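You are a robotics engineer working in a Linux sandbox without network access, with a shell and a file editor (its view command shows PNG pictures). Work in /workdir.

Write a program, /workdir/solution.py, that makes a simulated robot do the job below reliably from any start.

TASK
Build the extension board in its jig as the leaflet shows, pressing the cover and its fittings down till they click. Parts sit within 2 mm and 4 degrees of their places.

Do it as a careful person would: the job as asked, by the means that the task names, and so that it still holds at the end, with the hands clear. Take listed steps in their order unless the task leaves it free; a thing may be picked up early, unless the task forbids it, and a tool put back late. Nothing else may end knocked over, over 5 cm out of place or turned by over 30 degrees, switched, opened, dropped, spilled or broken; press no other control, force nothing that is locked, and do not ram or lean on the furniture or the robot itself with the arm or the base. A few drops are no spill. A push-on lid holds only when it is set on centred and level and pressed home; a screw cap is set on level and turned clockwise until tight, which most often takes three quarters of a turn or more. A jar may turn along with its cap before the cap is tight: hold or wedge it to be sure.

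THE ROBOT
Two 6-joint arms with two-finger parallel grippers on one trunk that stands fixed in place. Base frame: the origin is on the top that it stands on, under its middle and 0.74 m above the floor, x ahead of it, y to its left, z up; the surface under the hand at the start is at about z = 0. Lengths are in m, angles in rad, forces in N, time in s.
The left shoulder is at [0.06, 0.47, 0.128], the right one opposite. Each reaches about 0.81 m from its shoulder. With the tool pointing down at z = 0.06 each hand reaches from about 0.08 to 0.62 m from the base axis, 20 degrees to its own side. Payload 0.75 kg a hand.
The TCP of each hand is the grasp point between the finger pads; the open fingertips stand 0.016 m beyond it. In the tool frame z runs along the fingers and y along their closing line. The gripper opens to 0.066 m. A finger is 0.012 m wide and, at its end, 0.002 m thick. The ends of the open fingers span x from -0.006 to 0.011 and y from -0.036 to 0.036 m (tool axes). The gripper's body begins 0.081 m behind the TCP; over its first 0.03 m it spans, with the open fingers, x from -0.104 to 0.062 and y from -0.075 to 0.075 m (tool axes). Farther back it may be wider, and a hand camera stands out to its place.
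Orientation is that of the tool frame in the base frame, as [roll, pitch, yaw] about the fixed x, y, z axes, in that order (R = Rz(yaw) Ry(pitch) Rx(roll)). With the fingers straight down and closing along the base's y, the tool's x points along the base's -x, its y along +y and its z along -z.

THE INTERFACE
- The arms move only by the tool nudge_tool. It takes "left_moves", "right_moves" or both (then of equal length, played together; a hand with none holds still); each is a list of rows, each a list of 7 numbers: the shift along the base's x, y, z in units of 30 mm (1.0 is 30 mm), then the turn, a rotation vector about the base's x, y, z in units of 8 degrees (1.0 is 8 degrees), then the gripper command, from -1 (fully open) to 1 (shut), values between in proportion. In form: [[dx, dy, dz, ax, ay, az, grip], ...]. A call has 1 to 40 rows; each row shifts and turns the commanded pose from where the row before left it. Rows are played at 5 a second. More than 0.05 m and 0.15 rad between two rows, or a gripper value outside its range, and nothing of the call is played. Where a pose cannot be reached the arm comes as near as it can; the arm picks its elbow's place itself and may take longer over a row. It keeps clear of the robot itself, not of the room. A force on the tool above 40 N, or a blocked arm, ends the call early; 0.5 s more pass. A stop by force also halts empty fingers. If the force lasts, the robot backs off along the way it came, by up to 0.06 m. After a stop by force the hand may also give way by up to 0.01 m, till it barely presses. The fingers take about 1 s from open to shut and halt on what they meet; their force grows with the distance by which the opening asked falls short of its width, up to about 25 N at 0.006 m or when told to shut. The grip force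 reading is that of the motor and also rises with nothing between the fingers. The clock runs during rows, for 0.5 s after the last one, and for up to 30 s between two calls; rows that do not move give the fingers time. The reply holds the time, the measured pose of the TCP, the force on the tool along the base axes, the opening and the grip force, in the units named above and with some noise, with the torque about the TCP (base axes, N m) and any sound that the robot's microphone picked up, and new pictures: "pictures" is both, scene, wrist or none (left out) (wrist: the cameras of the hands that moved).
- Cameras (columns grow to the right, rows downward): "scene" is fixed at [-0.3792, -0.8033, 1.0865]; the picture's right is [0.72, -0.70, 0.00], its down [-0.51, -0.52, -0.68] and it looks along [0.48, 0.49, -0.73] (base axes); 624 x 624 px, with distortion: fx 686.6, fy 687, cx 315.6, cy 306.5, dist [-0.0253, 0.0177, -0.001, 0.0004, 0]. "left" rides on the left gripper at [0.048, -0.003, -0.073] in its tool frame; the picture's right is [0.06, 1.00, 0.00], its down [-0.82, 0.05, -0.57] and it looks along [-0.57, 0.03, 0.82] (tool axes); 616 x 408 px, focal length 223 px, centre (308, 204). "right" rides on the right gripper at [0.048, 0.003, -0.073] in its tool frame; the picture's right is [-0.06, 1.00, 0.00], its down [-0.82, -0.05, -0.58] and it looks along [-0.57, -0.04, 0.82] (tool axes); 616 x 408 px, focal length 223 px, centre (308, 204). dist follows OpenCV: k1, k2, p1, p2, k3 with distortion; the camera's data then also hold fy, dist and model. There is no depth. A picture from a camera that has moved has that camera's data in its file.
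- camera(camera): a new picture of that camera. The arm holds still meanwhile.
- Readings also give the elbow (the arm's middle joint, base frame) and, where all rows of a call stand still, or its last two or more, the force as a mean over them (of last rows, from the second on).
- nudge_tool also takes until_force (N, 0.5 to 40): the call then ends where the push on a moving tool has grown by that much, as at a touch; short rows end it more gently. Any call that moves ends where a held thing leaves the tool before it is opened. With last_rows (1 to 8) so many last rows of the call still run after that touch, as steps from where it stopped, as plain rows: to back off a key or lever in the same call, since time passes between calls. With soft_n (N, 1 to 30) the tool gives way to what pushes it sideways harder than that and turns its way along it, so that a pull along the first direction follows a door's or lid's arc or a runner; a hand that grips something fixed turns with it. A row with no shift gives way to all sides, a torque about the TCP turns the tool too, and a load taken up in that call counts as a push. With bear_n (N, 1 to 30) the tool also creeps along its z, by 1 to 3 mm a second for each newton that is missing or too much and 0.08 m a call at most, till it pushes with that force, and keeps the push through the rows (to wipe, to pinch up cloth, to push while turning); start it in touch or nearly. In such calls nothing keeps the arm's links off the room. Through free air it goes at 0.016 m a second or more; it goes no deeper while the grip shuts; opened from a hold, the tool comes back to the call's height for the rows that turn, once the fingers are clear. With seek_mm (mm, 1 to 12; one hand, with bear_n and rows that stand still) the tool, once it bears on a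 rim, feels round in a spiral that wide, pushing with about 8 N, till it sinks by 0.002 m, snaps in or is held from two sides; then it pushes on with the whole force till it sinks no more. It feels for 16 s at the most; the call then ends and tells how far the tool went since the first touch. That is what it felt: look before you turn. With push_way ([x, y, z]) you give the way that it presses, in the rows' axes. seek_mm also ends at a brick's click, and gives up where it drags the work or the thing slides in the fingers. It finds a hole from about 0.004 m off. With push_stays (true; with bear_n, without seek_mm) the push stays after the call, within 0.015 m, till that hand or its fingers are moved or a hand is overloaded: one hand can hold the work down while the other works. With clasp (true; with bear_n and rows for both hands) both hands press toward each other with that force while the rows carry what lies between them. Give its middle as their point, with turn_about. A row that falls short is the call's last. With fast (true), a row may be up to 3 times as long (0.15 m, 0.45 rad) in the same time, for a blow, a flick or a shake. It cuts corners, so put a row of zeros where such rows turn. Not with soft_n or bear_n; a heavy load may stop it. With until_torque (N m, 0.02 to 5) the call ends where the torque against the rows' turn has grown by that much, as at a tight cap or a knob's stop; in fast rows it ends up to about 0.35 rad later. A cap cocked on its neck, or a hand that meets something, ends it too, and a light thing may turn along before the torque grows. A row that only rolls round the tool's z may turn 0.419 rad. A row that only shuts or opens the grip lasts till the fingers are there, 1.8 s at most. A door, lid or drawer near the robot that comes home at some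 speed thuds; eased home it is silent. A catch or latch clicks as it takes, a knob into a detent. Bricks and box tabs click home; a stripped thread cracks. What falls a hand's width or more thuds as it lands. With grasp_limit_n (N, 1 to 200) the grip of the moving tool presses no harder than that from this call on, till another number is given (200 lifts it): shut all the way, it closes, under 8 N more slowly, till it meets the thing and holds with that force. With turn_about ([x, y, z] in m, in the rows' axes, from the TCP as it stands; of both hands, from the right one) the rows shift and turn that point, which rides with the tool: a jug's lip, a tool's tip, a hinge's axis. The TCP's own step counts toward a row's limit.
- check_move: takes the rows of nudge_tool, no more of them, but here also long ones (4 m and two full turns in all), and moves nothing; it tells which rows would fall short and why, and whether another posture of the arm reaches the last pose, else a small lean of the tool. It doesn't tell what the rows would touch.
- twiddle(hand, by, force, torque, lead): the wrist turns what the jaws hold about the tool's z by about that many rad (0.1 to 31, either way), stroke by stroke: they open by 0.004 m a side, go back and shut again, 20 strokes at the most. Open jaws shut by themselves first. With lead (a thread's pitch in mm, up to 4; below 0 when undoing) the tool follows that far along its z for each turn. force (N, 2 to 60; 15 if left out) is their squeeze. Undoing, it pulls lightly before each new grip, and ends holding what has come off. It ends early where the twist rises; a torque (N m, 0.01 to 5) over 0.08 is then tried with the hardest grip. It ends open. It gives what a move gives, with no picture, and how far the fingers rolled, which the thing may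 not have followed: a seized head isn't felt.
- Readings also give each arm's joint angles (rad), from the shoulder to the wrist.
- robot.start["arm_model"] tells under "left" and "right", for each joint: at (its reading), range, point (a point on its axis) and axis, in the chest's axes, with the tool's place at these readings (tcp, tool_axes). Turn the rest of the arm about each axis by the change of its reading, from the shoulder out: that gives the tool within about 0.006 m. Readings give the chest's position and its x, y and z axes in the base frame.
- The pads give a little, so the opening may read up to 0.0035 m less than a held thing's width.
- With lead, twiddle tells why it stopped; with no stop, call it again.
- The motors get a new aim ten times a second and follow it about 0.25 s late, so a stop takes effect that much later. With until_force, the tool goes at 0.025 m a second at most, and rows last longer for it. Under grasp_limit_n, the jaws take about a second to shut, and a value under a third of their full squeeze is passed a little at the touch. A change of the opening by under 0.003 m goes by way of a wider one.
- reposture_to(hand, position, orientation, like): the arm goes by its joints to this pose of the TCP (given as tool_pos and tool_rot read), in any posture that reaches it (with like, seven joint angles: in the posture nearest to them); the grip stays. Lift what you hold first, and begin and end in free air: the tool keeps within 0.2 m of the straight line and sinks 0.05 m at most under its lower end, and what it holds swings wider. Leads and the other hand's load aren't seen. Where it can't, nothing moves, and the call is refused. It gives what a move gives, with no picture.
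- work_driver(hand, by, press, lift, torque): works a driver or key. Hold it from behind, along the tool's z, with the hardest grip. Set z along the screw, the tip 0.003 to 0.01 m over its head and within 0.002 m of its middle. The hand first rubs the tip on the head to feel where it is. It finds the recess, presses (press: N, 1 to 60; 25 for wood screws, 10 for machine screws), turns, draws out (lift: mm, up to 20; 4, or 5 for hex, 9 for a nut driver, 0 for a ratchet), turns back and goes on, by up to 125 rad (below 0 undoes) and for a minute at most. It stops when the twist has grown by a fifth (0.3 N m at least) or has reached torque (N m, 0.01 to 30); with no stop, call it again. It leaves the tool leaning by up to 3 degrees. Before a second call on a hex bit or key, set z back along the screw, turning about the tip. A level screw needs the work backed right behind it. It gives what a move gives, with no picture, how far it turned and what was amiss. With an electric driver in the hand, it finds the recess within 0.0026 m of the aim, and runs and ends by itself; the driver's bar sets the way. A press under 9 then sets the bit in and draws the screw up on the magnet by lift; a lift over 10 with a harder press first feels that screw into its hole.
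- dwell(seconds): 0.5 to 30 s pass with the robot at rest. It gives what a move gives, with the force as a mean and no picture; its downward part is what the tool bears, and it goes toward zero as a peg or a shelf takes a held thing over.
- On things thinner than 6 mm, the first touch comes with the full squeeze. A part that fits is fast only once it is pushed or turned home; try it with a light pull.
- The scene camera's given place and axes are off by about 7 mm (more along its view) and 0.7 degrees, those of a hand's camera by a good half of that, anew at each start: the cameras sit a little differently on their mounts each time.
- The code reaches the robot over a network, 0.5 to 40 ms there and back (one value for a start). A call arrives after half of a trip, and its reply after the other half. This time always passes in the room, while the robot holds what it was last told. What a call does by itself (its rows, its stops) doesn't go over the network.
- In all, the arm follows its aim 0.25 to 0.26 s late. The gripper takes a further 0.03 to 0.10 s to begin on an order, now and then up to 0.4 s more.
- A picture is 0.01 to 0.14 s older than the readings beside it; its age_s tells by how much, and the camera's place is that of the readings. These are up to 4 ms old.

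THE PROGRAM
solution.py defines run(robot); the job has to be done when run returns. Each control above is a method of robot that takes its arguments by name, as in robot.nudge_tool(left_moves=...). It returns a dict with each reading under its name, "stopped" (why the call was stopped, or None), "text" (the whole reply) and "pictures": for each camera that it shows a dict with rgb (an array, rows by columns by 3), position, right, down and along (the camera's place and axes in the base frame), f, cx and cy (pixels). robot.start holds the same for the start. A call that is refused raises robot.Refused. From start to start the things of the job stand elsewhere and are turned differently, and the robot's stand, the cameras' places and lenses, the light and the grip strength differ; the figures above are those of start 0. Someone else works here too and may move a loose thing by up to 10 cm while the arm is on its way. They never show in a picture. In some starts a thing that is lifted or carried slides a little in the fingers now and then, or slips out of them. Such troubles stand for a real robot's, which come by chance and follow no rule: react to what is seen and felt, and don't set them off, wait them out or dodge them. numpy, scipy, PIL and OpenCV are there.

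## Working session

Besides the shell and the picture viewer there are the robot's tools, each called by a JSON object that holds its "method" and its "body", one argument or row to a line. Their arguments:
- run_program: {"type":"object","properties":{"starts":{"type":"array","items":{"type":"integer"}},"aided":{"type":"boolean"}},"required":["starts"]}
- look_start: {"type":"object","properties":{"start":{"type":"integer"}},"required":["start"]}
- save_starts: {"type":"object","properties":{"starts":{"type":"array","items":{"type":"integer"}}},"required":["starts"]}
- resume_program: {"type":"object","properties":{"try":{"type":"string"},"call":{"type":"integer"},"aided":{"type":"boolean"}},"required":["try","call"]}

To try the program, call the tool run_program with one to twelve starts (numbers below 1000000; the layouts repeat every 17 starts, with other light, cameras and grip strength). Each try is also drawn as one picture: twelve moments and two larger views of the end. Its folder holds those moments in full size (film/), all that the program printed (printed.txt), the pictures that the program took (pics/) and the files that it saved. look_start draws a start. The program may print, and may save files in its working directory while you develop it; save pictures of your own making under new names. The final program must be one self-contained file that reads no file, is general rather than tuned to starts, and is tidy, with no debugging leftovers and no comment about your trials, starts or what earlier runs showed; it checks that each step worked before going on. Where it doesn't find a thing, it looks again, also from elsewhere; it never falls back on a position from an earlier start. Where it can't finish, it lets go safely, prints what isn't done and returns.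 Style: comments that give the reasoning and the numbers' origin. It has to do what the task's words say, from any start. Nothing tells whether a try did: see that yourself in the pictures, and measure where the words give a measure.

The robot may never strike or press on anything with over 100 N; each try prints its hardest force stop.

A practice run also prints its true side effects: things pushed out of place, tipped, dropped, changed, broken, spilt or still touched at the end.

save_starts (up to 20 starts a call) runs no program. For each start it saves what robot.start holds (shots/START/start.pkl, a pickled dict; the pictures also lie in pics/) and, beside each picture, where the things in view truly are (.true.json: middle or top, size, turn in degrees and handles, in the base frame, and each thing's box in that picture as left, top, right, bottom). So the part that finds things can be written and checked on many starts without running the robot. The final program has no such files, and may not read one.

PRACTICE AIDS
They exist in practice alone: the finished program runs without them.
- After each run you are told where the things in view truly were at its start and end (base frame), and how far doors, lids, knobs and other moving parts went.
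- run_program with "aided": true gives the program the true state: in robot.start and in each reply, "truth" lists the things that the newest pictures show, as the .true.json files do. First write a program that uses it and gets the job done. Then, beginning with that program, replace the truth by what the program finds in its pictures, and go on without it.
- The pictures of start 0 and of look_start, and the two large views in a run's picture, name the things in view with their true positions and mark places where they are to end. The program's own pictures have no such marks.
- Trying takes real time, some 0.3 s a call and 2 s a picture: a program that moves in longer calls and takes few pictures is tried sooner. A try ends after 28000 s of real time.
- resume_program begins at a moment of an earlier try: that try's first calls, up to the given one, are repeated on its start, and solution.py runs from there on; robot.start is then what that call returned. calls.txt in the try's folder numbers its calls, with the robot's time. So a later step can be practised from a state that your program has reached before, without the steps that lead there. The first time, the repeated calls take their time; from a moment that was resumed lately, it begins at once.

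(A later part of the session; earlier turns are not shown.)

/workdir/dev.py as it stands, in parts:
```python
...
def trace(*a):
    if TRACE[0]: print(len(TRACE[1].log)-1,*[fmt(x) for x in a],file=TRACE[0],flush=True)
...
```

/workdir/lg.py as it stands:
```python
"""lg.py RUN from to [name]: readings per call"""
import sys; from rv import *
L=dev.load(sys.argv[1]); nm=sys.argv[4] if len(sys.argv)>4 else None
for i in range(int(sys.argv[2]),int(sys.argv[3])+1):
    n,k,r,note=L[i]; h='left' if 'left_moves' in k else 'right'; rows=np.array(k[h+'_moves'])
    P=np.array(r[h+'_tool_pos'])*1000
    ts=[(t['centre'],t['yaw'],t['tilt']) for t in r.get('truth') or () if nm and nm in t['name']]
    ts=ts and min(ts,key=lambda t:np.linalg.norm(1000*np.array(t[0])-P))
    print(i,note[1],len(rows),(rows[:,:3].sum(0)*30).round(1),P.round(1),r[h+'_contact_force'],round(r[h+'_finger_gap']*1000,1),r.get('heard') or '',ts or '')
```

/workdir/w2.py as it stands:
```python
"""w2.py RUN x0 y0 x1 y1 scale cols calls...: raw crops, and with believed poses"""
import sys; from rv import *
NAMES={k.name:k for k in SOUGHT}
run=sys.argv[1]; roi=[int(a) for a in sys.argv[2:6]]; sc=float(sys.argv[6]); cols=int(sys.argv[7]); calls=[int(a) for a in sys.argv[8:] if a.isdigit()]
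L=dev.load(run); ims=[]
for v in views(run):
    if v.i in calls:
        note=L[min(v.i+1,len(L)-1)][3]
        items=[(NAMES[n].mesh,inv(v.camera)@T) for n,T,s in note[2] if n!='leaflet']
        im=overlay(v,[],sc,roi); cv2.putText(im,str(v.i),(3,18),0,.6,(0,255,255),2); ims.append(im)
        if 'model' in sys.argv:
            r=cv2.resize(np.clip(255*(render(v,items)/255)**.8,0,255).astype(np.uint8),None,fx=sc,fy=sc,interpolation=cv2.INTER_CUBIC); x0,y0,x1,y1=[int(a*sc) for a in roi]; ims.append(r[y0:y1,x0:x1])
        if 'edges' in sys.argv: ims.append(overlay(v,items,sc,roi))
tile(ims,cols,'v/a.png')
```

```bash
cd /workdir; cat tl.py; for n in red green black terminal; do python tl.py 029_start50 $n 20 370 | tail -12; done; awk '$1>=354 && $1<=366' runs/029_start50/trace.txt | cut -c1-200 | grep press; python w2.py 029_start50 150 20 470 260 1.6 3 190 191 206 208 211 214 223 224 232
```

```text
"""tl.py RUN name [from to]: changes of a thing's true pose"""
import sys,dev
L=dev.load(sys.argv[1]); last=None; a,b=(int(sys.argv[3]),int(sys.argv[4])) if len(sys.argv)>3 else (0,len(L))
for i in range(a,min(b+1,len(L))):
    n,k,r,note=L[i]
    ts=[(t['centre'],t['yaw'],t['tilt']) for t in r.get('truth') or () if sys.argv[2] in t['name']]
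    if ts and ts!=last: print(i,note and note[:2],*ts,r.get('heard') or ''); last=ts
321 ('socket', 'press') ([0.284, -0.001, 0.029], -90.0, 3) 
322 ('socket', 'press') ([0.284, -0.001, 0.029], -90.0, 4) 
323 ('socket', 'press') ([0.284, -0.002, 0.029], -90.0, 4) 
325 ('socket', 'press') ([0.284, -0.002, 0.029], -90.0, 3) 
331 ('socket', 'press') ([0.284, -0.002, 0.03], -90.0, 3) 
351 ('socket', 'insert') ([0.284, -0.002, 0.029], -90.0, 3) 
353 ('socket', 'open') ([0.284, -0.002, 0.03], -90.0, 3) 
357 ('socket', 'press') ([0.284, -0.002, 0.029], -90.0, 3) 
360 ('socket', 'press') ([0.284, -0.002, 0.029], -90.0, 4) 
362 ('socket', 'press') ([0.285, -0.002, 0.029], -90.0, 4) 
363 ('socket', 'press') ([0.284, -0.005, 0.025], -90.0, 0) snap
364 ('socket', 'press') ([0.284, -0.005, 0.026], -90.0, 0) 
204 ('socket', 'insert') ([0.299, -0.004, 0.026], -90.0, 0) 
205 ('socket', 'open') ([0.299, -0.005, 0.026], -90.0, 0) 
206 ('socket', 'verify') ([0.299, -0.004, 0.026], -90.0, 0) 
231 ('socket', 'open') ([0.301, -0.004, 0.028], -90.0, 4) 
232 ('socket', 'verify') ([0.3, -0.004, 0.026], -90.0, 0) 
258 ('socket', 'descend') ([0.3, -0.005, 0.026], -90.0, 0) 
259 ('socket', 'lift') ([0.299, -0.004, 0.026], -90.0, 0) 
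321 ('socket', 'press') ([0.299, -0.005, 0.026], -90.0, 0) 
343 ('socket', 'descend') ([0.299, -0.004, 0.026], -90.0, 0) 
350 ('socket', 'insert') ([0.3, -0.004, 0.026], -90.0, 0) 
363 ('socket', 'press') ([0.3, -0.004, 0.025], -90.0, 0) snap
364 ('socket', 'press') ([0.3, -0.004, 0.026], -90.0, 0) 
205 ('socket', 'open') ([0.315, -0.006, 0.026], -90.0, 0) 
206 ('socket', 'verify') ([0.315, -0.005, 0.026], -90.0, 0) 
231 ('socket', 'open') ([0.317, -0.005, 0.026], -90.0, 4) 
232 ('socket', 'verify') ([0.316, -0.005, 0.026], -90.0, 0) 
303 ('socket', 'descend') ([0.315, -0.005, 0.026], -90.0, 0) 
321 ('socket', 'press') ([0.316, -0.005, 0.026], -90.0, 0) 
330 ('socket', 'press') ([0.316, -0.006, 0.026], -90.0, 0) 
343 ('socket', 'descend') ([0.316, -0.005, 0.026], -90.0, 0) 
350 ('socket', 'insert') ([0.316, -0.004, 0.026], -90.0, 0) 
360 ('socket', 'press') ([0.316, -0.005, 0.026], -90.0, 0) 
363 ('socket', 'press') ([0.316, -0.004, 0.025], -90.0, 0) snap
364 ('socket', 'press') ([0.316, -0.004, 0.026], -90.0, 0) 
206 ('socket', 'verify') ([0.3, 0.118, 0.024], -90.0, 0) 
231 ('socket', 'open') ([0.302, 0.118, 0.025], -90.0, 4) 
232 ('socket', 'verify') ([0.301, 0.118, 0.024], -90.0, 0) 
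258 ('socket', 'descend') ([0.3, 0.117, 0.024], -90.0, 0) 
259 ('socket', 'lift') ([0.299, 0.118, 0.024], -90.0, 0) 
268 ('socket', 'insert') ([0.3, 0.118, 0.024], -90.0, 0) 
303 ('socket', 'descend') ([0.299, 0.118, 0.024], -90.0, 0) 
315 ('socket', 'insert') ([0.3, 0.118, 0.024], -90.0, 0) 
321 ('socket', 'press') ([0.3, 0.117, 0.024], -90.0, 0) 
343 ('socket', 'descend') ([0.3, 0.118, 0.024], -90.0, 0) 
363 ('socket', 'press') ([0.3, 0.118, 0.023], -90.0, 0) snap
364 ('socket', 'press') ([0.3, 0.118, 0.024], -90.0, 0) 
360 press 3 [-0.4 1.4 4.1] ()
361 press 7 [-0.6 1.3 4.1] ()
362 press 11 [-0.9 1.2 3.9] ()
363 press 16 [-1.5 0.5 1.6] (snap)
```

View /workdir/v/a.png

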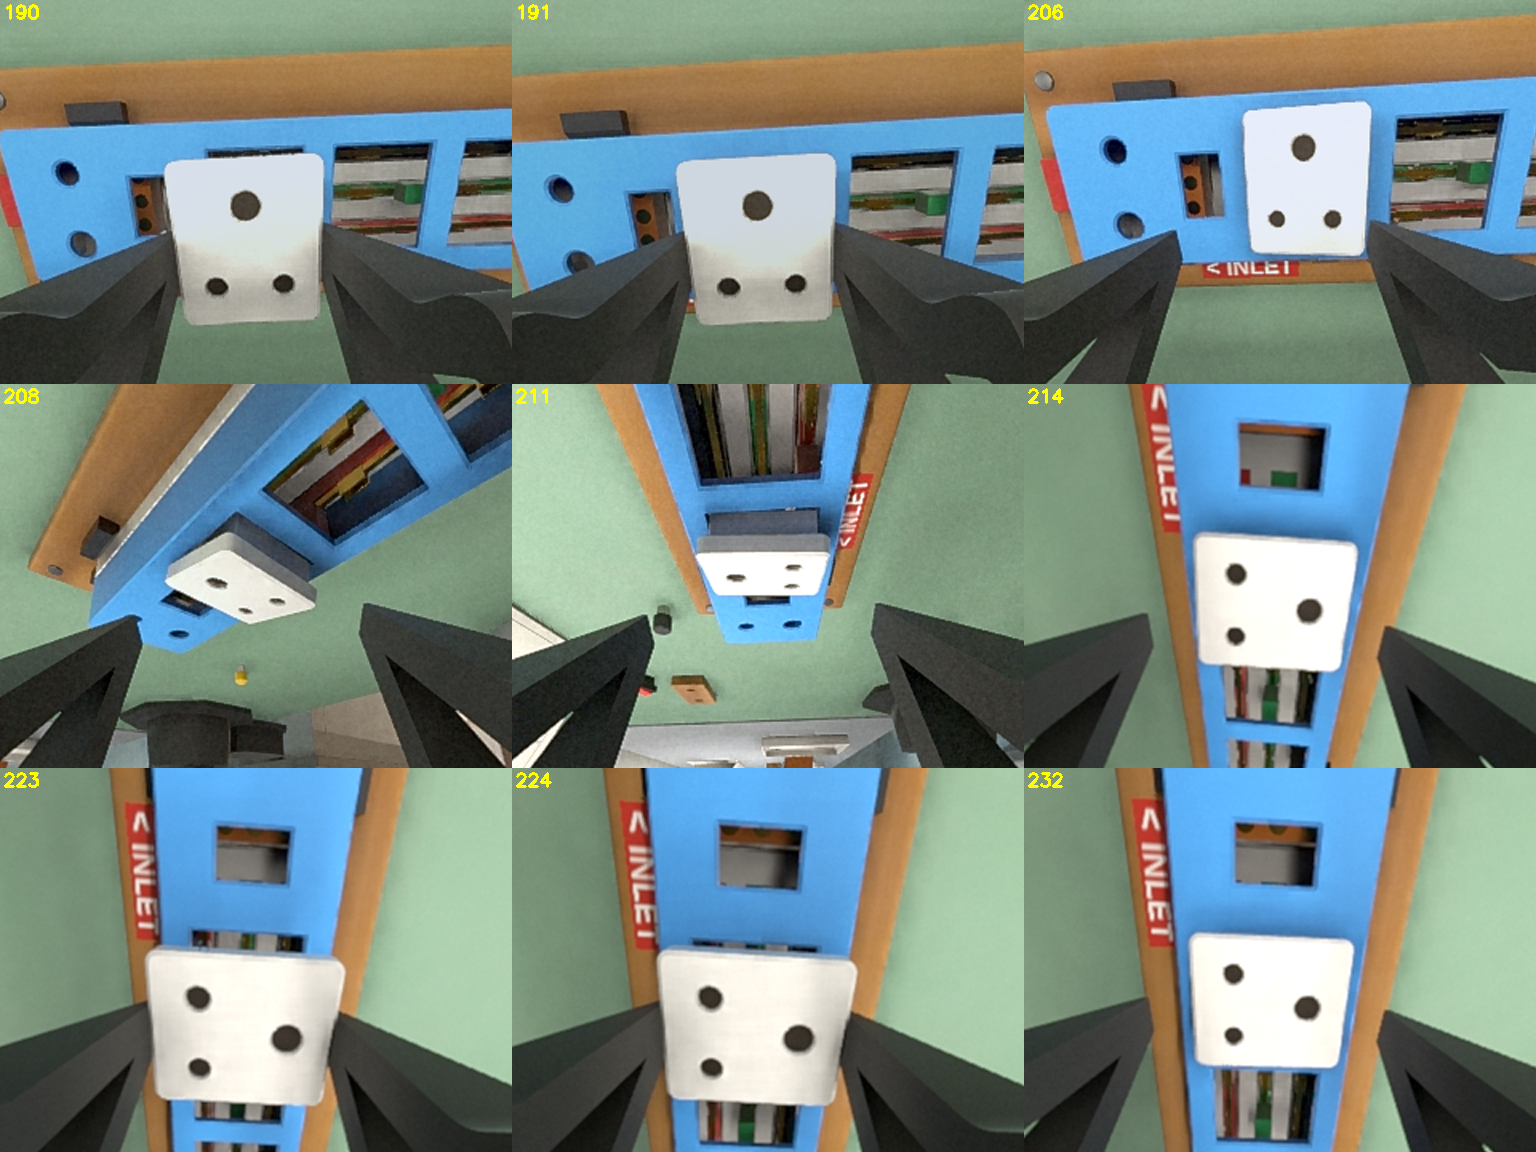

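```bash
cd /workdir; python tl.py 029_start50 red 0 240 | head -40; awk '$1>=18 && $1<=177' runs/029_start50/trace.txt | grep "==\|EV\|seat\| in \|over\|lost" | cut -c1-220
```

```text
0 None ([0.339, -0.282, 0.017], -72.0, 0) 
55 ('red strip', 'descend') ([0.339, -0.282, 0.016], -72.0, 0) 
56 ('red strip', 'lift') ([0.337, -0.281, 0.052], -72.0, 0) 
57 ('red strip', 'carry') ([0.284, -0.002, 0.054], -90.0, 1) 
58 ('red strip', 'near') ([0.284, -0.003, 0.05], -90.0, 7) 
59 ('red strip', 'insert') ([0.285, -0.003, 0.038], -90.0, 5) 
60 ('red strip', 'insert') ([0.286, -0.002, 0.042], -90.0, 4) 
61 ('red strip', 'insert') ([0.285, -0.001, 0.042], -90.0, 4) 
62 ('red strip', 'insert') ([0.285, 0.001, 0.031], -91.0, 2) 
63 ('red strip', 'insert') ([0.285, 0.001, 0.039], -90.0, 3) 
64 ('red strip', 'insert') ([0.285, -0.001, 0.032], -91.0, 1) 
65 ('red strip', 'insert') ([0.285, 0.002, 0.038], -90.0, 2) 
66 ('red strip', 'insert') ([0.284, 0.001, 0.04], -90.0, 2) 
67 ('red strip', 'insert') ([0.284, 0.001, 0.043], -90.0, 2) 
68 ('red strip', 'insert') ([0.285, 0.002, 0.036], -90.0, 2) 
69 ('red strip', 'insert') ([0.284, 0.002, 0.03], -90.0, 3) 
92 ('green strip', 'open') ([0.282, 0.002, 0.03], -90.0, 10) 
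93 ('green strip', 'verify') ([0.283, 0.002, 0.03], -90.0, 3) 
136 ('terminal block', 'insert') ([0.284, 0.002, 0.03], -90.0, 3) 
142 ('terminal block', 'open') ([0.283, 0.002, 0.03], -90.0, 3) 
168 ('cover', 'insert') ([0.284, 0.002, 0.03], -90.0, 3) 
195 ('socket', 'insert') ([0.284, 0.001, 0.03], -90.0, 3) 
197 ('socket', 'insert') ([0.283, 0.001, 0.03], -90.0, 3) 
202 ('socket', 'insert') ([0.284, 0.002, 0.03], -90.0, 3) 
204 ('socket', 'insert') ([0.283, 0.001, 0.03], -90.0, 3) 
205 ('socket', 'open') ([0.283, 0.0, 0.03], -90.0, 3) 
206 ('socket', 'verify') ([0.283, 0.001, 0.03], -90.0, 3) 
229 ('socket', 'insert') ([0.283, 0.001, 0.029], -90.0, 3) 
231 ('socket', 'open') ([0.285, 0.0, 0.033], -90.0, 5) 
232 ('socket', 'verify') ([0.284, 0.0, 0.03], -90.0, 3) 
239 ('socket', 'press') ([0.284, 0.0, 0.029], -90.0, 3) 
35 over [0.5 0.4 13.3 -0.1 -0.1 0.1]
43 in [0.0 0.3 0.5 0.0 -0.4 0.1] () [-5.1 1.0 -0.2 -0.4 0.0 0.5]
46 seat shell 0.56 0.55 1654 [0.1 0.4 0.3] [-0.0 0.0 0.1 -0.2 -0.1 0.0] [0.0 0.2 0.2 -0.0 -0.1 0.1]
46 == red strip 126.10
57 EV slid
58 EV adrift [-0.2 44.8 -95.2 -2.4 50.8 -3.3]
67 over [-0.9 -0.1 16.8 0.1 0.4 -0.0]
71 in [-2.4 0.5 3.3 0.4 0.9 0.2] () [-4.4 5.4 1.2 -0.4 3.0 0.8]
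74 seat red strip 0.23 0.22 622 [0.7 1.1 1.5] [-0.6 -0.5 -0.0 0.0 -0.2 0.1] [-0.7 0.0 -0.5 -2.1 0.5 0.4]
74 == green strip 133.10
75 lost black strip -0.02 0.38 [309.9 -288.3 12.0]
88 over [-0.2 -0.3 10.6 -0.0 -0.3 -0.1]
91 in [-0.9 -0.6 0.4 0.1 -0.2 0.0] () [-3.0 0.6 0.1 0.0 0.0 0.2]
94 seat green strip 0.43 0.44 485 [0.1 0.6 0.4] [-0.0 -0.2 0.2 -0.0 0.1 0.1] [-0.0 -0.3 0.1 -0.4 0.2 0.2]
94 == black strip 133.10
115 over [0.8 -0.4 9.1 -0.1 -0.2 -0.1]
118 in [0.2 -0.1 0.1 0.2 0.1 -0.1] () [-3.3 1.5 0.4 -0.0 0.0 0.2]
121 seat black strip 0.53 0.52 489 [1.1 0.9 0.3] [1.1 -0.2 0.1 -0.1 -0.0 -0.1] [1.1 -0.6 0.1 -1.8 -0.0 -0.2]
121 == terminal block 133.10
134 over [0.3 -0.3 10.8 0.0 0.2 -0.0]
141 in [0.1 -0.6 0.5 -0.4 0.2 -0.3] () [-2.6 2.3 0.3 0.1 1.0 0.6]
144 seat terminal block 0.64 0.64 152 [0.7 0.7 0.6] [-0.2 -0.5 0.3 0.0 0.4 0.1] [-0.6 -0.7 0.3 -0.4 1.2 0.5]
144 == cover 356.70
145 seat green strip 0.46 0.46 586 [0.2 0.5 0.3] [-0.2 -0.2 -0.0 -0.1 0.2 0.2] [-0.2 -0.4 -0.0 -1.1 0.2 0.1]
146 seat red strip 0.21 0.20 558 [6.4 2.6 4.0] [-0.4 0.0 -0.8 -0.0 -0.1 0.3] [-5.4 -0.7 0.3 -1.3 -2.4 -1.3]
148 seat terminal block 0.66 0.66 150 [0.9 0.8 0.6] [-0.2 -0.5 0.3 -0.0 0.4 0.2] [-0.7 -0.7 0.3 -0.3 1.5 0.6]
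150 seat black strip 0.61 0.59 565 [1.0 0.6 0.4] [1.0 0.0 -0.2 -0.2 0.1 0.1] [1.0 -0.3 -0.2 -2.4 -0.0 -0.1]
150 plan cover left 0.99 66 [448.8 3.8 0.0] [17.6 0.0 -27.4 0.0 -6.0 0.0] [301.8 24.6 22.3]
151 fit cover 0 0.85 0.69 758 16.26 [449.9 -1.1 0.0]
151 plan cover left 0.03 66 [449.4 0.2 0.0] [17.6 0.0 -27.4 0.0 -6.0 0.0] [302.5 24.8 22.0]
152 fit cover 0 0.80 0.48 1034 23.25 [449.9 -2.4 0.0]
152 plan cover left 0.06 66 [450.0 -0.1 0.0] [17.6 0.0 -27.4 0.0 -6.0 0.0] [302.8 24.9 22.0]
165 over [-0.6 -0.2 12.1 0.1 0.1 0.3]
168 in [-0.0 0.2 1.9 0.1 -0.2 0.4] () [-3.0 1.0 0.1 -0.1 0.0 0.2]
170 seat cover 0.48 0.47 957 [0.0 0.4 0.8] [0.0 -0.0 0.1 -0.1 -0.0 0.0] [-0.0 -0.4 0.1 -1.2 0.0 0.0]
```

```bash
cd /workdir; python lg.py 029_start50 54 74 red | cut -c1-200; awk '$1>=47 && $1<=74' runs/029_start50/trace.txt | cut -c1-220 | grep -v "reject\|fit"; python w2.py 029_start50 0 0 616 300 1.25 2 56 57 58 74 146 edges
```

```text
54 descend 6 [ 0. -0. -6.] [ 323.8 -240.8   41.9] [0.8, -0.1, 3.3] 24.0  ([0.339, -0.282, 0.017], -72.0, 0)
55 descend 3 [0. 0. 0.] [ 323.4 -240.3   41.7] [2.3, -0.4, 5.0] 7.0  ([0.339, -0.282, 0.016], -72.0, 0)
56 lift 6 [ 3.   4.4 45.3] [ 321.5 -239.2   77.2] [0.1, -0.8, -4.5] 7.0  ([0.337, -0.281, 0.052], -72.0, 0)
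57 carry 19 [-39.9 275.1  10.5] [286.3  38.   80. ] [8.8, 15.1, 0.7] 7.0  ([0.284, -0.002, 0.054], -90.0, 1)
58 near 4 [  1.1   3.1 -17.8] [287.   39.6  69.5] [-5.7, -14.3, -1.8] 7.0  ([0.284, -0.003, 0.05], -90.0, 7)
59 insert 8 [ -0.8  -0.7 -10.2] [288.1  39.4  59.6] [-6.5, -12.5, -1.5] 7.0  ([0.285, -0.003, 0.038], -90.0, 5)
60 insert 8 [-0.4  1.   2.8] [289.   40.1  63.5] [-5.0, -11.2, -0.8] 7.0  ([0.286, -0.002, 0.042], -90.0, 4)
61 insert 8 [-0.7  0.8  0.8] [288.9  41.1  64.3] [-3.5, -8.8, -1.6] 7.0  ([0.285, -0.001, 0.042], -90.0, 4)
62 insert 8 [-0.4  0.2  0.3] [288.2  42.   57.2] [4.8, 9.5, 1.4] 7.0  ([0.285, 0.001, 0.031], -91.0, 2)
63 insert 8 [-0.   0.1  2.2] [288.4  41.5  65.8] [-2.8, -8.2, -0.8] 7.0  ([0.285, 0.001, 0.039], -90.0, 3)
64 insert 8 [-0.5 -0.6 -2.1] [288.2  40.5  57.3] [5.3, 12.8, 2.5] 7.0  ([0.285, -0.001, 0.032], -91.0, 1)
65 insert 8 [-0.3  0.2  2.5] [288.6  42.6  64.7] [1.0, 3.5, 0.1] 7.0  ([0.285, 0.002, 0.038], -90.0, 2)
66 insert 8 [0.2 0.8 2.1] [287.2  41.5  66.8] [-2.3, -4.3, -0.6] 7.0  ([0.284, 0.001, 0.04], -90.0, 2)
67 insert 8 [ 0.2 -0.2 -1.3] [287.5  41.6  69.3] [-3.6, -9.0, -1.0] 7.0  ([0.284, 0.001, 0.043], -90.0, 2)
68 insert 6 [ 0. -0. -6.] [288.   42.9  62.7] [0.6, 0.4, 1.0] 7.0  ([0.285, 0.002, 0.036], -90.0, 2)
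69 insert 6 [ 0.   0.  -6.6] [287.5  42.6  56.3] [0.8, 2.3, 3.3] 7.0  ([0.284, 0.002, 0.03], -90.0, 3)
70 insert 4 [ 0. -0. -4.] [287.4  42.7  56.2] [5.6, 11.7, 7.9] 7.0  ([0.284, 0.002, 0.03], -90.0, 3)
71 insert 3 [ 0.   0.  -2.5] [287.4  42.8  56.2] [-0.5, -3.3, 5.4] 7.0  ([0.284, 0.002, 0.03], -90.0, 3)
72 open 3 [0. 0. 0.] [287.8  43.5  51.7] [2.9, 4.8, 2.3] 24.0  ([0.284, 0.002, 0.03], -90.0, 3)
73 verify 4 [-3.8 -6.8 36.6] [284.   35.4  73.9] [9.5, 19.4, 0.8] 24.0  ([0.284, 0.002, 0.03], -90.0, 3)
74 verify 21 [  1.  -56.8 -23.8] [284.8 -21.2  67.3] [0.4, 0.3, 2.7] 65.9  ([0.284, 0.002, 0.03], -90.0, 3)
48 reg 0.56 599 [0.3 2.4 0.6 -0.0 0.0 -0.2]
48 board 0.65 381 [-0.0 -0.1 0.0 -0.0 0.0 0.1]
48 plan red strip right -0.71 24 [346.4 -283.4 12.0] [50.0 0.0 -30.0 -0.0 -0.0 -180.0] [289.8 -5.9 14.5]
49 plan red strip right -0.71 24 [346.6 -284.1 12.0] [50.0 0.0 -30.0 -0.0 -0.0 -180.0] [289.8 -5.9 14.5]
50 home [-1.6 1.3 0.1] 0.31
51 home [-0.6 1.6 0.4] 0.32
52 home [-0.8 0.7 -0.8] 0.22
55 grasp 7.00 [-0.6 0.4 1.2 -0.0 -0.1 -0.2] [-7.6 2.1 -7.5 -0.7 0.0 0.0]
56 hand 0.15 0.19 422 [-0.4 -0.3 -0.0 0.0 -0.0 0.0] [0.8 -0.2 -4.4 0.0 11.1 0.2] 7.00
56 truth [-7.5 2.6 -7.0 -0.5 0.0 0.2]
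57 hand 0.32 0.46 411 [-0.6 0.0 -0.0 0.1 -0.1 0.1] [0.3 -0.1 8.9 0.1 -6.9 -0.1] 7.00
57 EV slid
57 truth [-4.5 3.2 7.6 -0.4 1.0 7.2]
57 reg 0.52 851 [0.3 -0.2 -0.9 -0.7 -0.1 -0.0]
57 board 0.48 658 [-0.1 0.0 0.0 -0.0 0.0 0.0]
58 EV adrift [-0.2 44.8 -95.2 -2.4 50.8 -3.3]
58 hand 0.36 0.35 430 [-0.0 0.1 0.0 0.0 -0.1 -0.0] [-0.2 0.1 0.7 0.1 -0.7 -0.0] 7.00
58 truth [-3.2 3.8 7.5 -0.3 7.0 0.6]
58 reg 0.54 908 [-0.2 -0.9 -0.3 -0.3 -0.0 -0.2]
58 board 0.51 707 [-0.2 0.1 0.1 0.0 -0.0 0.0]
59 home [-0.5 2.0 3.4] 0.40
60 home [-1.5 1.0 -0.1] 0.17
61 home [-1.3 -0.2 -0.6] 0.05
62 home [-0.5 -0.9 6.2] 0.16
63 home [-0.9 -1.0 -1.6] 0.38
64 home [-0.7 0.7 6.0] 0.22
65 home [-0.8 -1.7 -1.0] 0.10
66 home [0.2 -0.8 -2.8] 0.23
67 home [0.0 -0.9 -5.3] 0.23
67 over [-0.9 -0.1 16.8 0.1 0.4 -0.0]
71 in [-2.4 0.5 3.3 0.4 0.9 0.2] () [-4.4 5.4 1.2 -0.4 3.0 0.8]
74 reg 0.37 2868 [-1.7 -1.2 -0.1 0.2 -0.1 -0.2]
74 board 0.40 1988 [-0.6 -0.1 0.2 0.1 -0.1 -0.2]
74 seat red strip 0.23 0.22 622 [0.7 1.1 1.5] [-0.6 -0.5 -0.0 0.0 -0.2 0.1] [-0.7 0.0 -0.5 -2.1 0.5 0.4]
74 truth [-2.6 6.8 4.5 0.2 3.0 0.3]
74 == green strip 133.10
74 plan green strip right 0.35 24 [373.8 -273.0 12.0] [4.0 0.0 -30.0 -0.0 -0.0 -180.0] [302.6 -4.9 14.0]
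```

View /workdir/v/a.png

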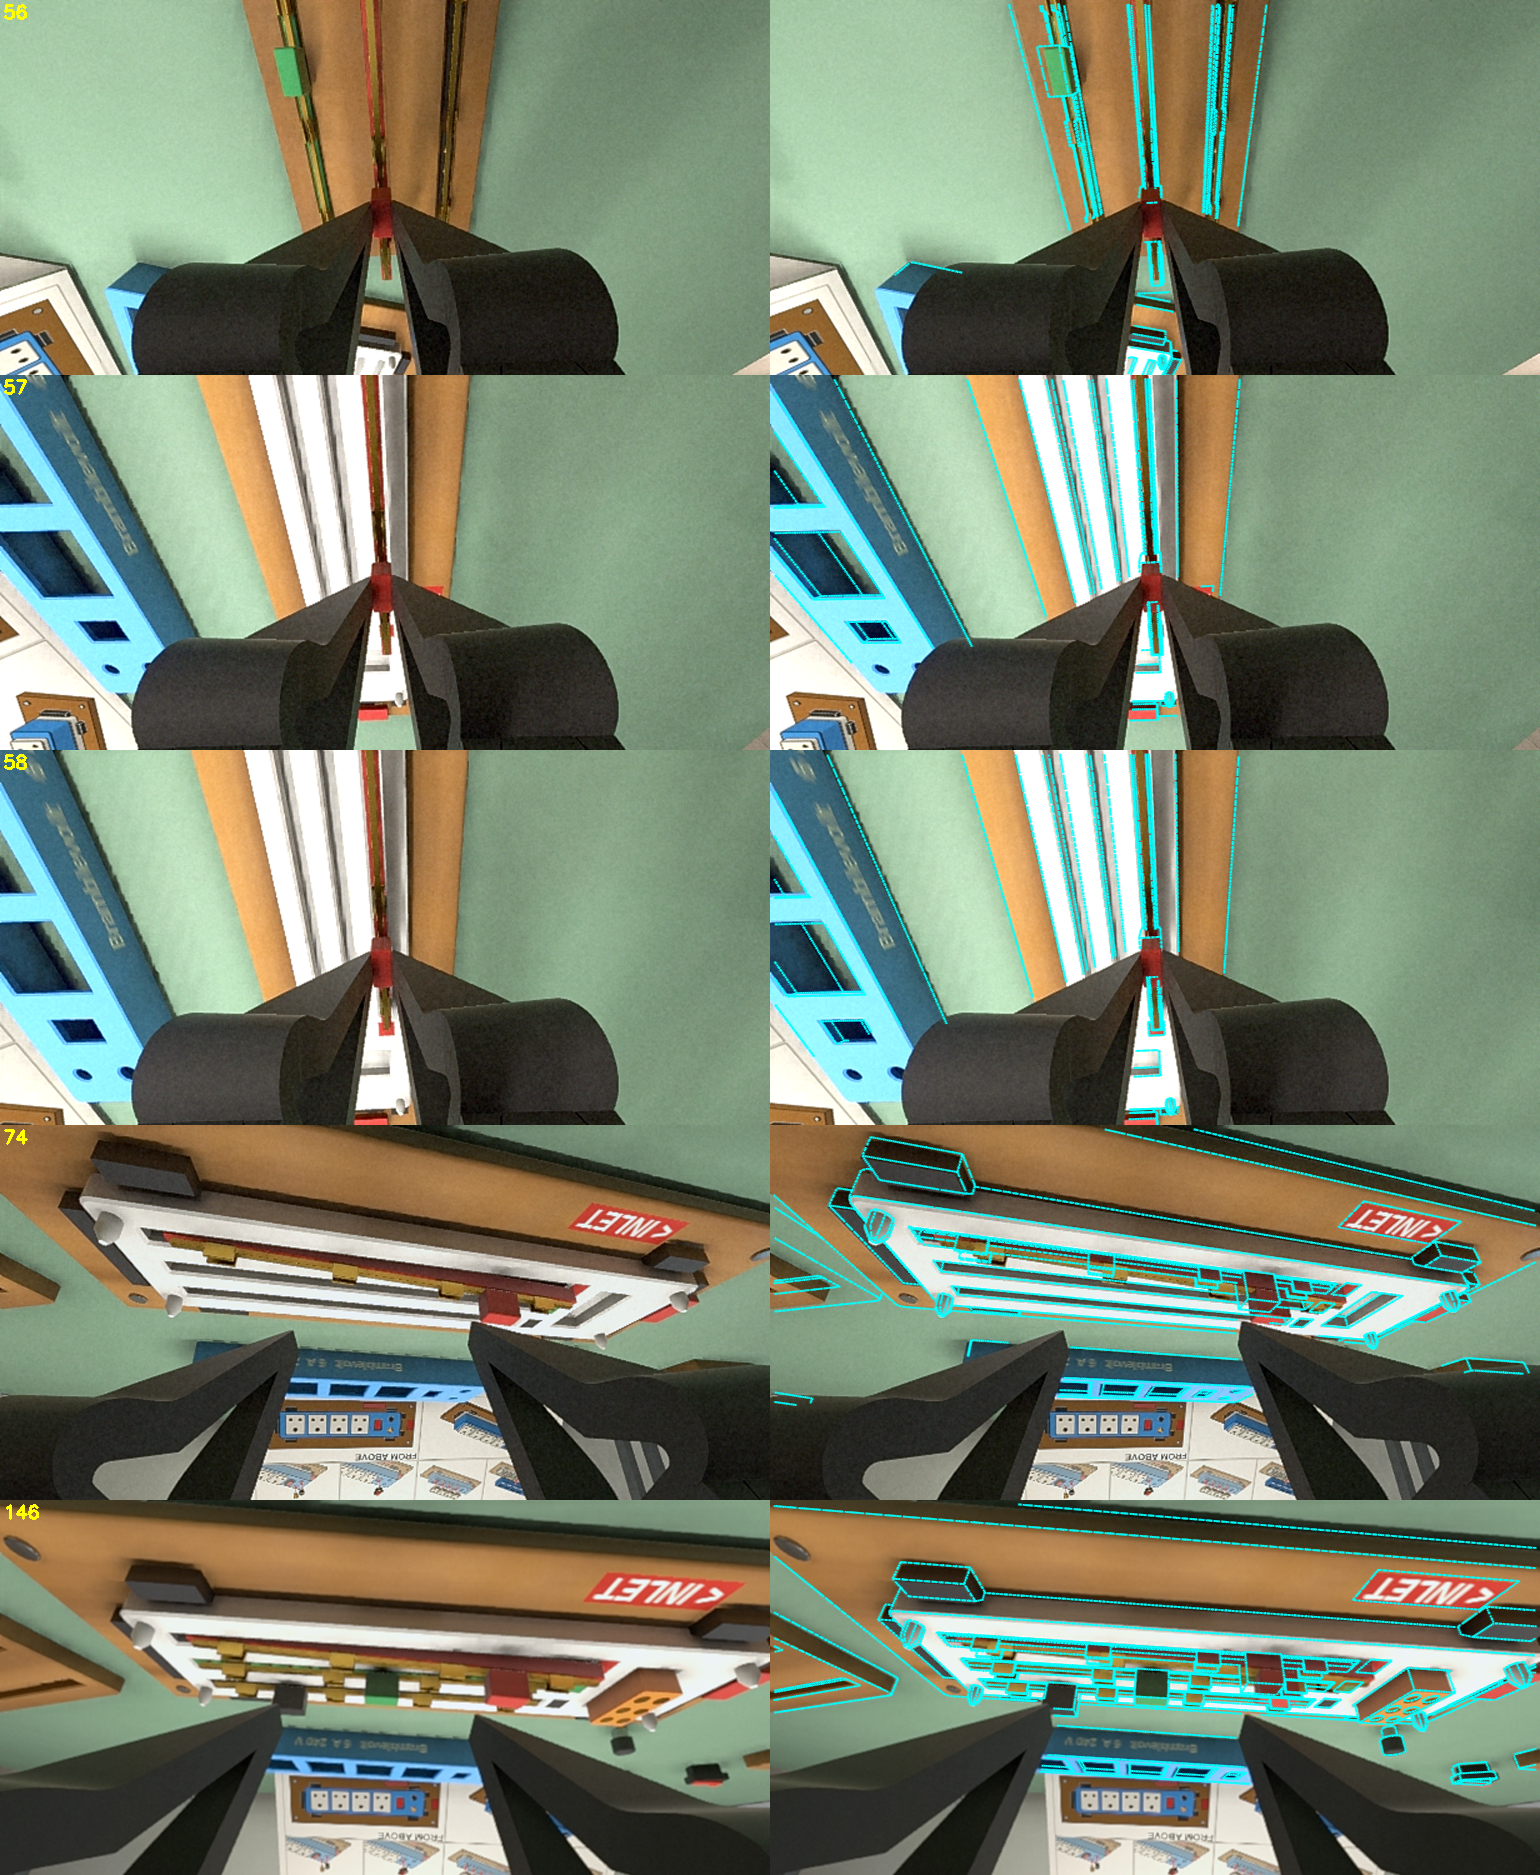

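```bash
cd /workdir; awk '$1<=50' runs/029_start50/trace.txt | grep "strip" | cut -c1-200; python tl.py 029_start50 "strip stand" 0 80; python tl.py 029_start50 "black" 0 80;python tl.py 029_start50 "green" 0 80; cat rp.py | head -40; cat z13.py
```

```text
0 fit strip stand 0 0.63 0.56 306 9.88 [343.1 -278.6 0.0]
0 new strip stand 0 1.25 [344.3 -290.9 1.0]
0 fit green strip 0 0.33 0.23 152 2.85 [372.8 -270.3 5.0]
0 new green strip 0 0.61 [373.9 -278.1 5.0]
2 fit strip stand 0 0.74 0.52 625 13.08 [326.3 -277.0 0.0]
2 fit red strip 0 0.59 0.39 443 8.16 [345.3 -285.1 5.0]
2 new red strip 0 1.03 [345.3 -285.2 5.2]
2 fit green strip 0 0.48 0.31 367 5.97 [376.7 -278.1 5.0]
10 fit strip stand 0 0.75 0.58 752 15.94 [340.0 -282.1 0.0]
10 fit black strip 0 0.37 0.38 425 7.80 [308.5 -291.7 5.0]
10 new black strip 0 0.80 [309.6 -293.4 4.9]
12 fit strip stand 0 0.50 0.41 172 5.35 [341.4 -278.5 0.0]
12 fit red strip 0 0.28 0.35 96 11.58 [340.4 -286.9 5.0]
12 reject black strip 0 0.25 0.45 86 11.95 [309.8 -293.1 5.0]
13 fit green strip 0 0.39 0.21 113 2.28 [374.6 -273.0 5.0]
16 reject red strip 0 0.26 0.08 231 0.26 [482.8 303.4 0.0]
18 reject red strip 0 0.28 0.05 873 0.39 [501.7 334.8 0.0]
46 == red strip 126.10
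46 plan red strip right 0.30 24 [345.8 -280.5 5.0] [50.0 0.0 -30.0 -0.0 -0.0 -180.0] [289.0 -5.2 14.0]
48 fit strip stand 0 0.68 0.34 672 8.75 [335.9 -253.5 0.0]
48 fit red strip 0 0.62 0.28 447 12.87 [347.1 -284.2 12.0]
48 fit green strip 0 0.60 0.25 381 4.89 [375.3 -272.7 12.0]
48 plan red strip right -0.71 24 [346.4 -283.4 12.0] [50.0 0.0 -30.0 -0.0 -0.0 -180.0] [289.8 -5.9 14.5]
49 fit strip stand 0 0.66 0.34 723 9.03 [334.5 -250.0 0.0]
49 fit red strip 0 0.54 0.24 488 13.89 [345.9 -282.1 12.0]
49 fit green strip 0 0.47 0.25 404 9.87 [375.7 -272.0 12.0]
49 fit green strip 0 0.62 0.25 401 4.99 [374.9 -270.3 12.0]
49 reject black strip 0 0.25 0.22 405 11.51 [314.2 -292.5 5.0]
49 plan red strip right -0.71 24 [346.6 -284.1 12.0] [50.0 0.0 -30.0 -0.0 -0.0 -180.0] [289.8 -5.9 14.5]
0 None ([0.339, -0.282, 0.006], -72.0, 0) 
56 ('red strip', 'lift') ([0.338, -0.282, 0.006], -72.0, 0) 
0 None ([0.308, -0.292, 0.017], -72.0, 0) 
56 ('red strip', 'lift') ([0.307, -0.292, 0.017], -72.0, 0) 
0 None ([0.37, -0.271, 0.017], -72.0, 0) 
56 ('red strip', 'lift') ([0.369, -0.272, 0.017], -72.0, 0) 
"""rp.py OUT RUN...: fresh discovery in every free-handed view, labelled by the truth"""
import sys,pickle; from rv import *
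import j_lookout as J
from j_lookout import *
NAMES={k.name:k for k in SOUGHT}
def setup(L,v,loose=False):
    note=L[min(v.i+1,len(L)-1)][3]; room=Room(); arms=[v.arm,v.arm]; lo=Lookout(arms,room)
    lo.calibrate=lambda *a:None; lo.register=lambda v:None; lo.put_down=lambda t:setattr(t,'T',v.camera@t.sighting[2]); lo.calibration.covariance=np.diag(np.r_[np.tile(np.r_[[.002]*6,.5,.5,.5,[.002]*3,.3,.001,.001],2),.5,.5,.002]**2)
    for n,T,seat in note[2]:
        k=NAMES[n]
        if seat is not None or not k.grips or loose:
            t=Thing(rests_of(k)[0],T); t.seat=seat; t.distance=50; room.things.append(t)
            if k is JIG: lo.jig=t; lo.tied=True
    return lo
def one(L,v,rows,run):
    lo=setup(L,v)
    if not lo.tied: return
    got=[]; J.trace=lambda *e:got.append(e); LOG.clear()
    s=lo.observe(v); tr=[(k,T) for k,T in truth(v.reply.get('truth') or []) if k.grips]
    for e in got:
        if e[0] in('fit','reject') and NAMES[e[1]].grips:
            k=NAMES[e[1]]; true=any(kk is k and np.linalg.norm((T[:3,3]-e[7])[:2])<16 for kk,T in tr)
            rows.append((run,v.i,e[0],e[1],true,*e[3:7],np.linalg.norm(e[7]-v.camera[:3,3]),e[7]))
    for k,T in tr:
        if any(t.kind is k and np.linalg.norm((t.T-T)[:2,3])<16 for t in lo.room.things) or T[2,3]>8: continue
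        rest=rests_of(k)[0]; pl=rest.place(T)[None]; sh=s.pixels(rest,pl)[1].mean(); c=command(v.camera,pl,rest.radius)[0]
        if sh>(.9 if k.radius<60 else .7) and c>.5: rows.append((run,v.i,'missed',k.name,True,sh,c,0,0,np.linalg.norm(T[:3,3]-v.camera[:3,3]),T[:3,3]))
if __name__=='__main__':
    rows=[]
    for run in sys.argv[2:]:
        L=dev.load(run); n=0
        for v in views(run):
            if v.note and v.note[1] in('explore','hover','close','side','recover','jig') and v.reply.get('truth') and v.i>12 and n<45: n+=1; one(L,v,rows,run)
    pickle.dump(rows,open(sys.argv[1],'wb'))
import sys; from rp import *
for a in sys.argv[1:]:
  run,calls=a.split(':'); L=dev.load(run)
  for v in views(run):
    if v.i in map(int,calls.split(',')):
        lo=setup(L,v); got=[]; J.trace=lambda *e:got.append(e); LOG.clear(); lo.observe(v)
        print(run[-2:],v.i,v.note[:2],[dev.fmt(e) for e in got if 'strip' in e[1] and 'stand' not in e[1]],'\n    true',[(k.name[0],T[:3,3].round().tolist()) for k,T in truth(v.reply['truth']) if k in STRIPS.values()])
```

```bash
cd /workdir; cat > z19.py <<'E'
import glob,re,sys,numpy as np
rows=[]
for d in sorted(glob.glob('runs/02[6-9]*')):
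    kind=None; lastin=None
    for l in open(d+'/trace.txt'):
        w=l.split()
        if len(w)<2: continue
        if w[1]=='==': kind=' '.join(w[2:-1])
        if w[1]=='in' and ('strip' in kind or kind in('shell','terminal block')):
            n=[float(x) for x in re.findall(r'-?\d+\.\d+',l)]
            if n[2]>1.0: print(d[5:],w[0],kind,'in',n[:3],'truth tilt',n[10] if len(n)>10 else None)
        if w[1]=='seat' and 'strip' in l:
            n=[float(x) for x in re.findall(r'-?\d+\.\d+',l)]
            rows.append((d[5:],w[0],w[2],n[0],n[1]))
for c in ('red','green','black'):
    q=np.array([max(r[3:5]) for r in rows if r[2]==c]); print(c,len(q),np.percentile(q,[0,2,5,10,25,50,90]).round(2),[r for r in rows if r[2]==c and max(r[3:5])<.33])
E
python z19.py; cat rv.py | head -60
```

```text
"""Views of a logged run, with the calibration that the run had (or none)."""
from vis import *
from h_room import *
from lay import truth,shot_truth,KIND
class R: pass
def arms_of(L):
    r=R(); r.start=L[0][2]; return [Arm(r,h) for h in('left','right')]
def views(run,logged=True):
    L=dev.load(run); arms=arms_of(L)
    for i,(n,k,r,note) in enumerate(L):
        for j,a in enumerate(arms):
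            if a.hand in (r.get('pictures') or {}):
                a.read(r)
                if logged and i+1<len(L) and L[i+1][3]: a.offsets,a.mount,_,a.stand=(*L[i+1][3][3][j],np.eye(4))[:4]
                v=a.view(); v.i,v.note,v.reply=i,note,r; yield vTraceback (most recent call last):
  File "/workdir/z19.py", line 5, in <module>
    for l in open(d+'/trace.txt'):
             ~~~~^^^^^^^^^^^^^^^^
FileNotFoundError: [Errno 2] No such file or directory: 'runs/026_start26/trace.txt'
```

```bash
cd /workdir; sed -i "s#glob.glob('runs/02\[6-9\]\*')#[p[:-10] for p in glob.glob('runs/02[6-9]*/trace.txt')]#" z19.py; python z19.py; ls runs | tr '\n' ' '; df -h /workdir | tail -1
```

```text
027_start26 90 green strip in [-1.1, -0.8, 1.3] truth tilt 0.0
027_start29 39 shell in [0.1, 0.7, 2.2] truth tilt 1.0
027_start30 68 red strip in [0.7, -0.5, 4.3] truth tilt 0.0
027_start31 44 shell in [0.4, 0.1, 2.2] truth tilt 0.0
027_start31 62 red strip in [0.2, 0.3, 4.2] truth tilt 2.0
027_start31 111 black strip in [-0.4, 0.2, 7.7] truth tilt 0.0
027_start31 112 black strip in [0.1, 0.2, 1.7] truth tilt 3.0
027_start32 69 red strip in [-0.8, -0.2, 7.3] truth tilt 1.0
027_start32 70 red strip in [-1.9, 0.1, 2.4] truth tilt 6.0
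027_start32 114 green strip in [1.0, 0.0, 2.8] truth tilt 2.0
027_start33 85 green strip in [0.5, -0.2, 2.6] truth tilt 2.0
027_start35 126 terminal block in [0.1, 0.5, 8.2] truth tilt 0.0
027_start35 127 terminal block in [-0.9, -0.7, 1.7] truth tilt 1.0
027_start38 44 shell in [-0.3, -0.7, 4.6] truth tilt 0.0
027_start38 133 terminal block in [0.6, 2.0, 7.7] truth tilt 1.0
027_start40 67 red strip in [-1.0, -0.4, 2.7] truth tilt 1.0
027_start40 85 green strip in [-0.9, 0.3, 3.7] truth tilt 2.0
028_start26 51 shell in [1.7, 0.2, 2.1] truth tilt 1.0
028_start32 134 terminal block in [0.6, 0.9, 1.8] truth tilt 0.0
028_start33 63 red strip in [-0.1, -0.1, 4.1] truth tilt 0.0
028_start33 125 terminal block in [0.6, -0.7, 5.0] truth tilt 4.0
028_start33 126 terminal block in [0.9, -1.8, 1.5] truth tilt 4.0
028_start37 112 terminal block in [-0.3, 0.6, 1.3] truth tilt 0.0
028_start41 56 red strip in [-0.4, -0.3, 5.4] truth tilt 3.0
029_start43 92 green strip in [-0.6, -0.3, 1.9] truth tilt 0.0
029_start45 40 shell in [0.4, 0.1, 4.4] truth tilt 0.0
029_start46 116 terminal block in [-0.2, -0.5, 6.1] truth tilt 1.0
029_start47 80 green strip in [0.2, -0.1, 9.7] truth tilt 3.0
029_start47 81 green strip in [-2.5, -0.9, 5.0] truth tilt 1.0
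029_start47 91 green strip in [1.7, 0.2, 9.1] truth tilt 1.0
029_start47 116 black strip in [-0.5, -0.9, 1.6] truth tilt 2.0
029_start47 139 terminal block in [-0.4, -0.5, 1.6] truth tilt 1.0
029_start49 83 green strip in [0.9, 0.1, 4.1] truth tilt 3.0
029_start50 71 red strip in [-2.4, 0.5, 3.3] truth tilt 3.0
029_start51 39 shell in [1.0, 1.8, 5.5] truth tilt 0.0
029_start51 103 black strip in [-0.2, -0.6, 1.1] truth tilt 2.0
029_start51 122 terminal block in [0.3, 0.4, 2.1] truth tilt 0.0
029_start52 115 terminal block in [-0.6, 0.0, 6.0] truth tilt 0.0
029_start53 36 shell in [0.4, 1.1, 7.1] truth tilt 1.0
029_start53 120 terminal block in [-0.1, -1.3, 5.6] truth tilt 1.0
red 55 [0.07 0.18 0.22 0.36 0.45 0.54 0.58] [('027_start32', '73', 'red', 0.18, 0.18), ('027_start32', '75', 'red', 0.04, 0.07), ('027_start32', '97', 'red', 0.32, 0.3), ('029_start50', '74', 'red', 0.23, 0.22), ('029_start50', '146', 'red', 0.21, 0.2)]
green 52 [0.35 0.4  0.42 0.44 0.47 0.52 0.61] []
black 51 [0.24 0.32 0.36 0.38 0.47 0.55 0.61] [('027_start31', '115', 'black', 0.24, 0.21), ('029_start48', '114', 'black', 0.3, 0.32)]
002_start5 003_start5 004_start2 004_start5 005_start5 006_start0 006_start2 006_start7 007_start0 008_start0 009_start0 010_start0 011_start1 011_start2 011_start3 011_start4 011_start5 011_start7 011_start8 011_start9 012_start17 012_start18 013_start5 014_start5 015_start5 016_start5 017_start17 017_start18 017_start19 017_start20 018_start20 018_start5 019_start20 020_start20 021_start17 021_start18 021_start19 021_start20 022_start17 022_start19 022_start20 022_start21 022_start22 022_start23 023_start22 024_start19 024_start20 024_start22 024_start24 024_start25 024_start26 024_start27 024_start28 025_start26 026_start26 027_start26 027_start29 027_start30 027_start31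 027_start32 027_start33 027_start34 027_start35 027_start38 027_start40 028_start26 028_start31 028_start32 028_start33 028_start36 028_start37 028_start39 028_start41 029_start42 029_start43 029_start44 029_start45 029_start46 029_start47 029_start48 029_start49 029_start50 029_start51 029_start52 029_start53 /dev/vda        252G  7.4G   74G  10% /
```

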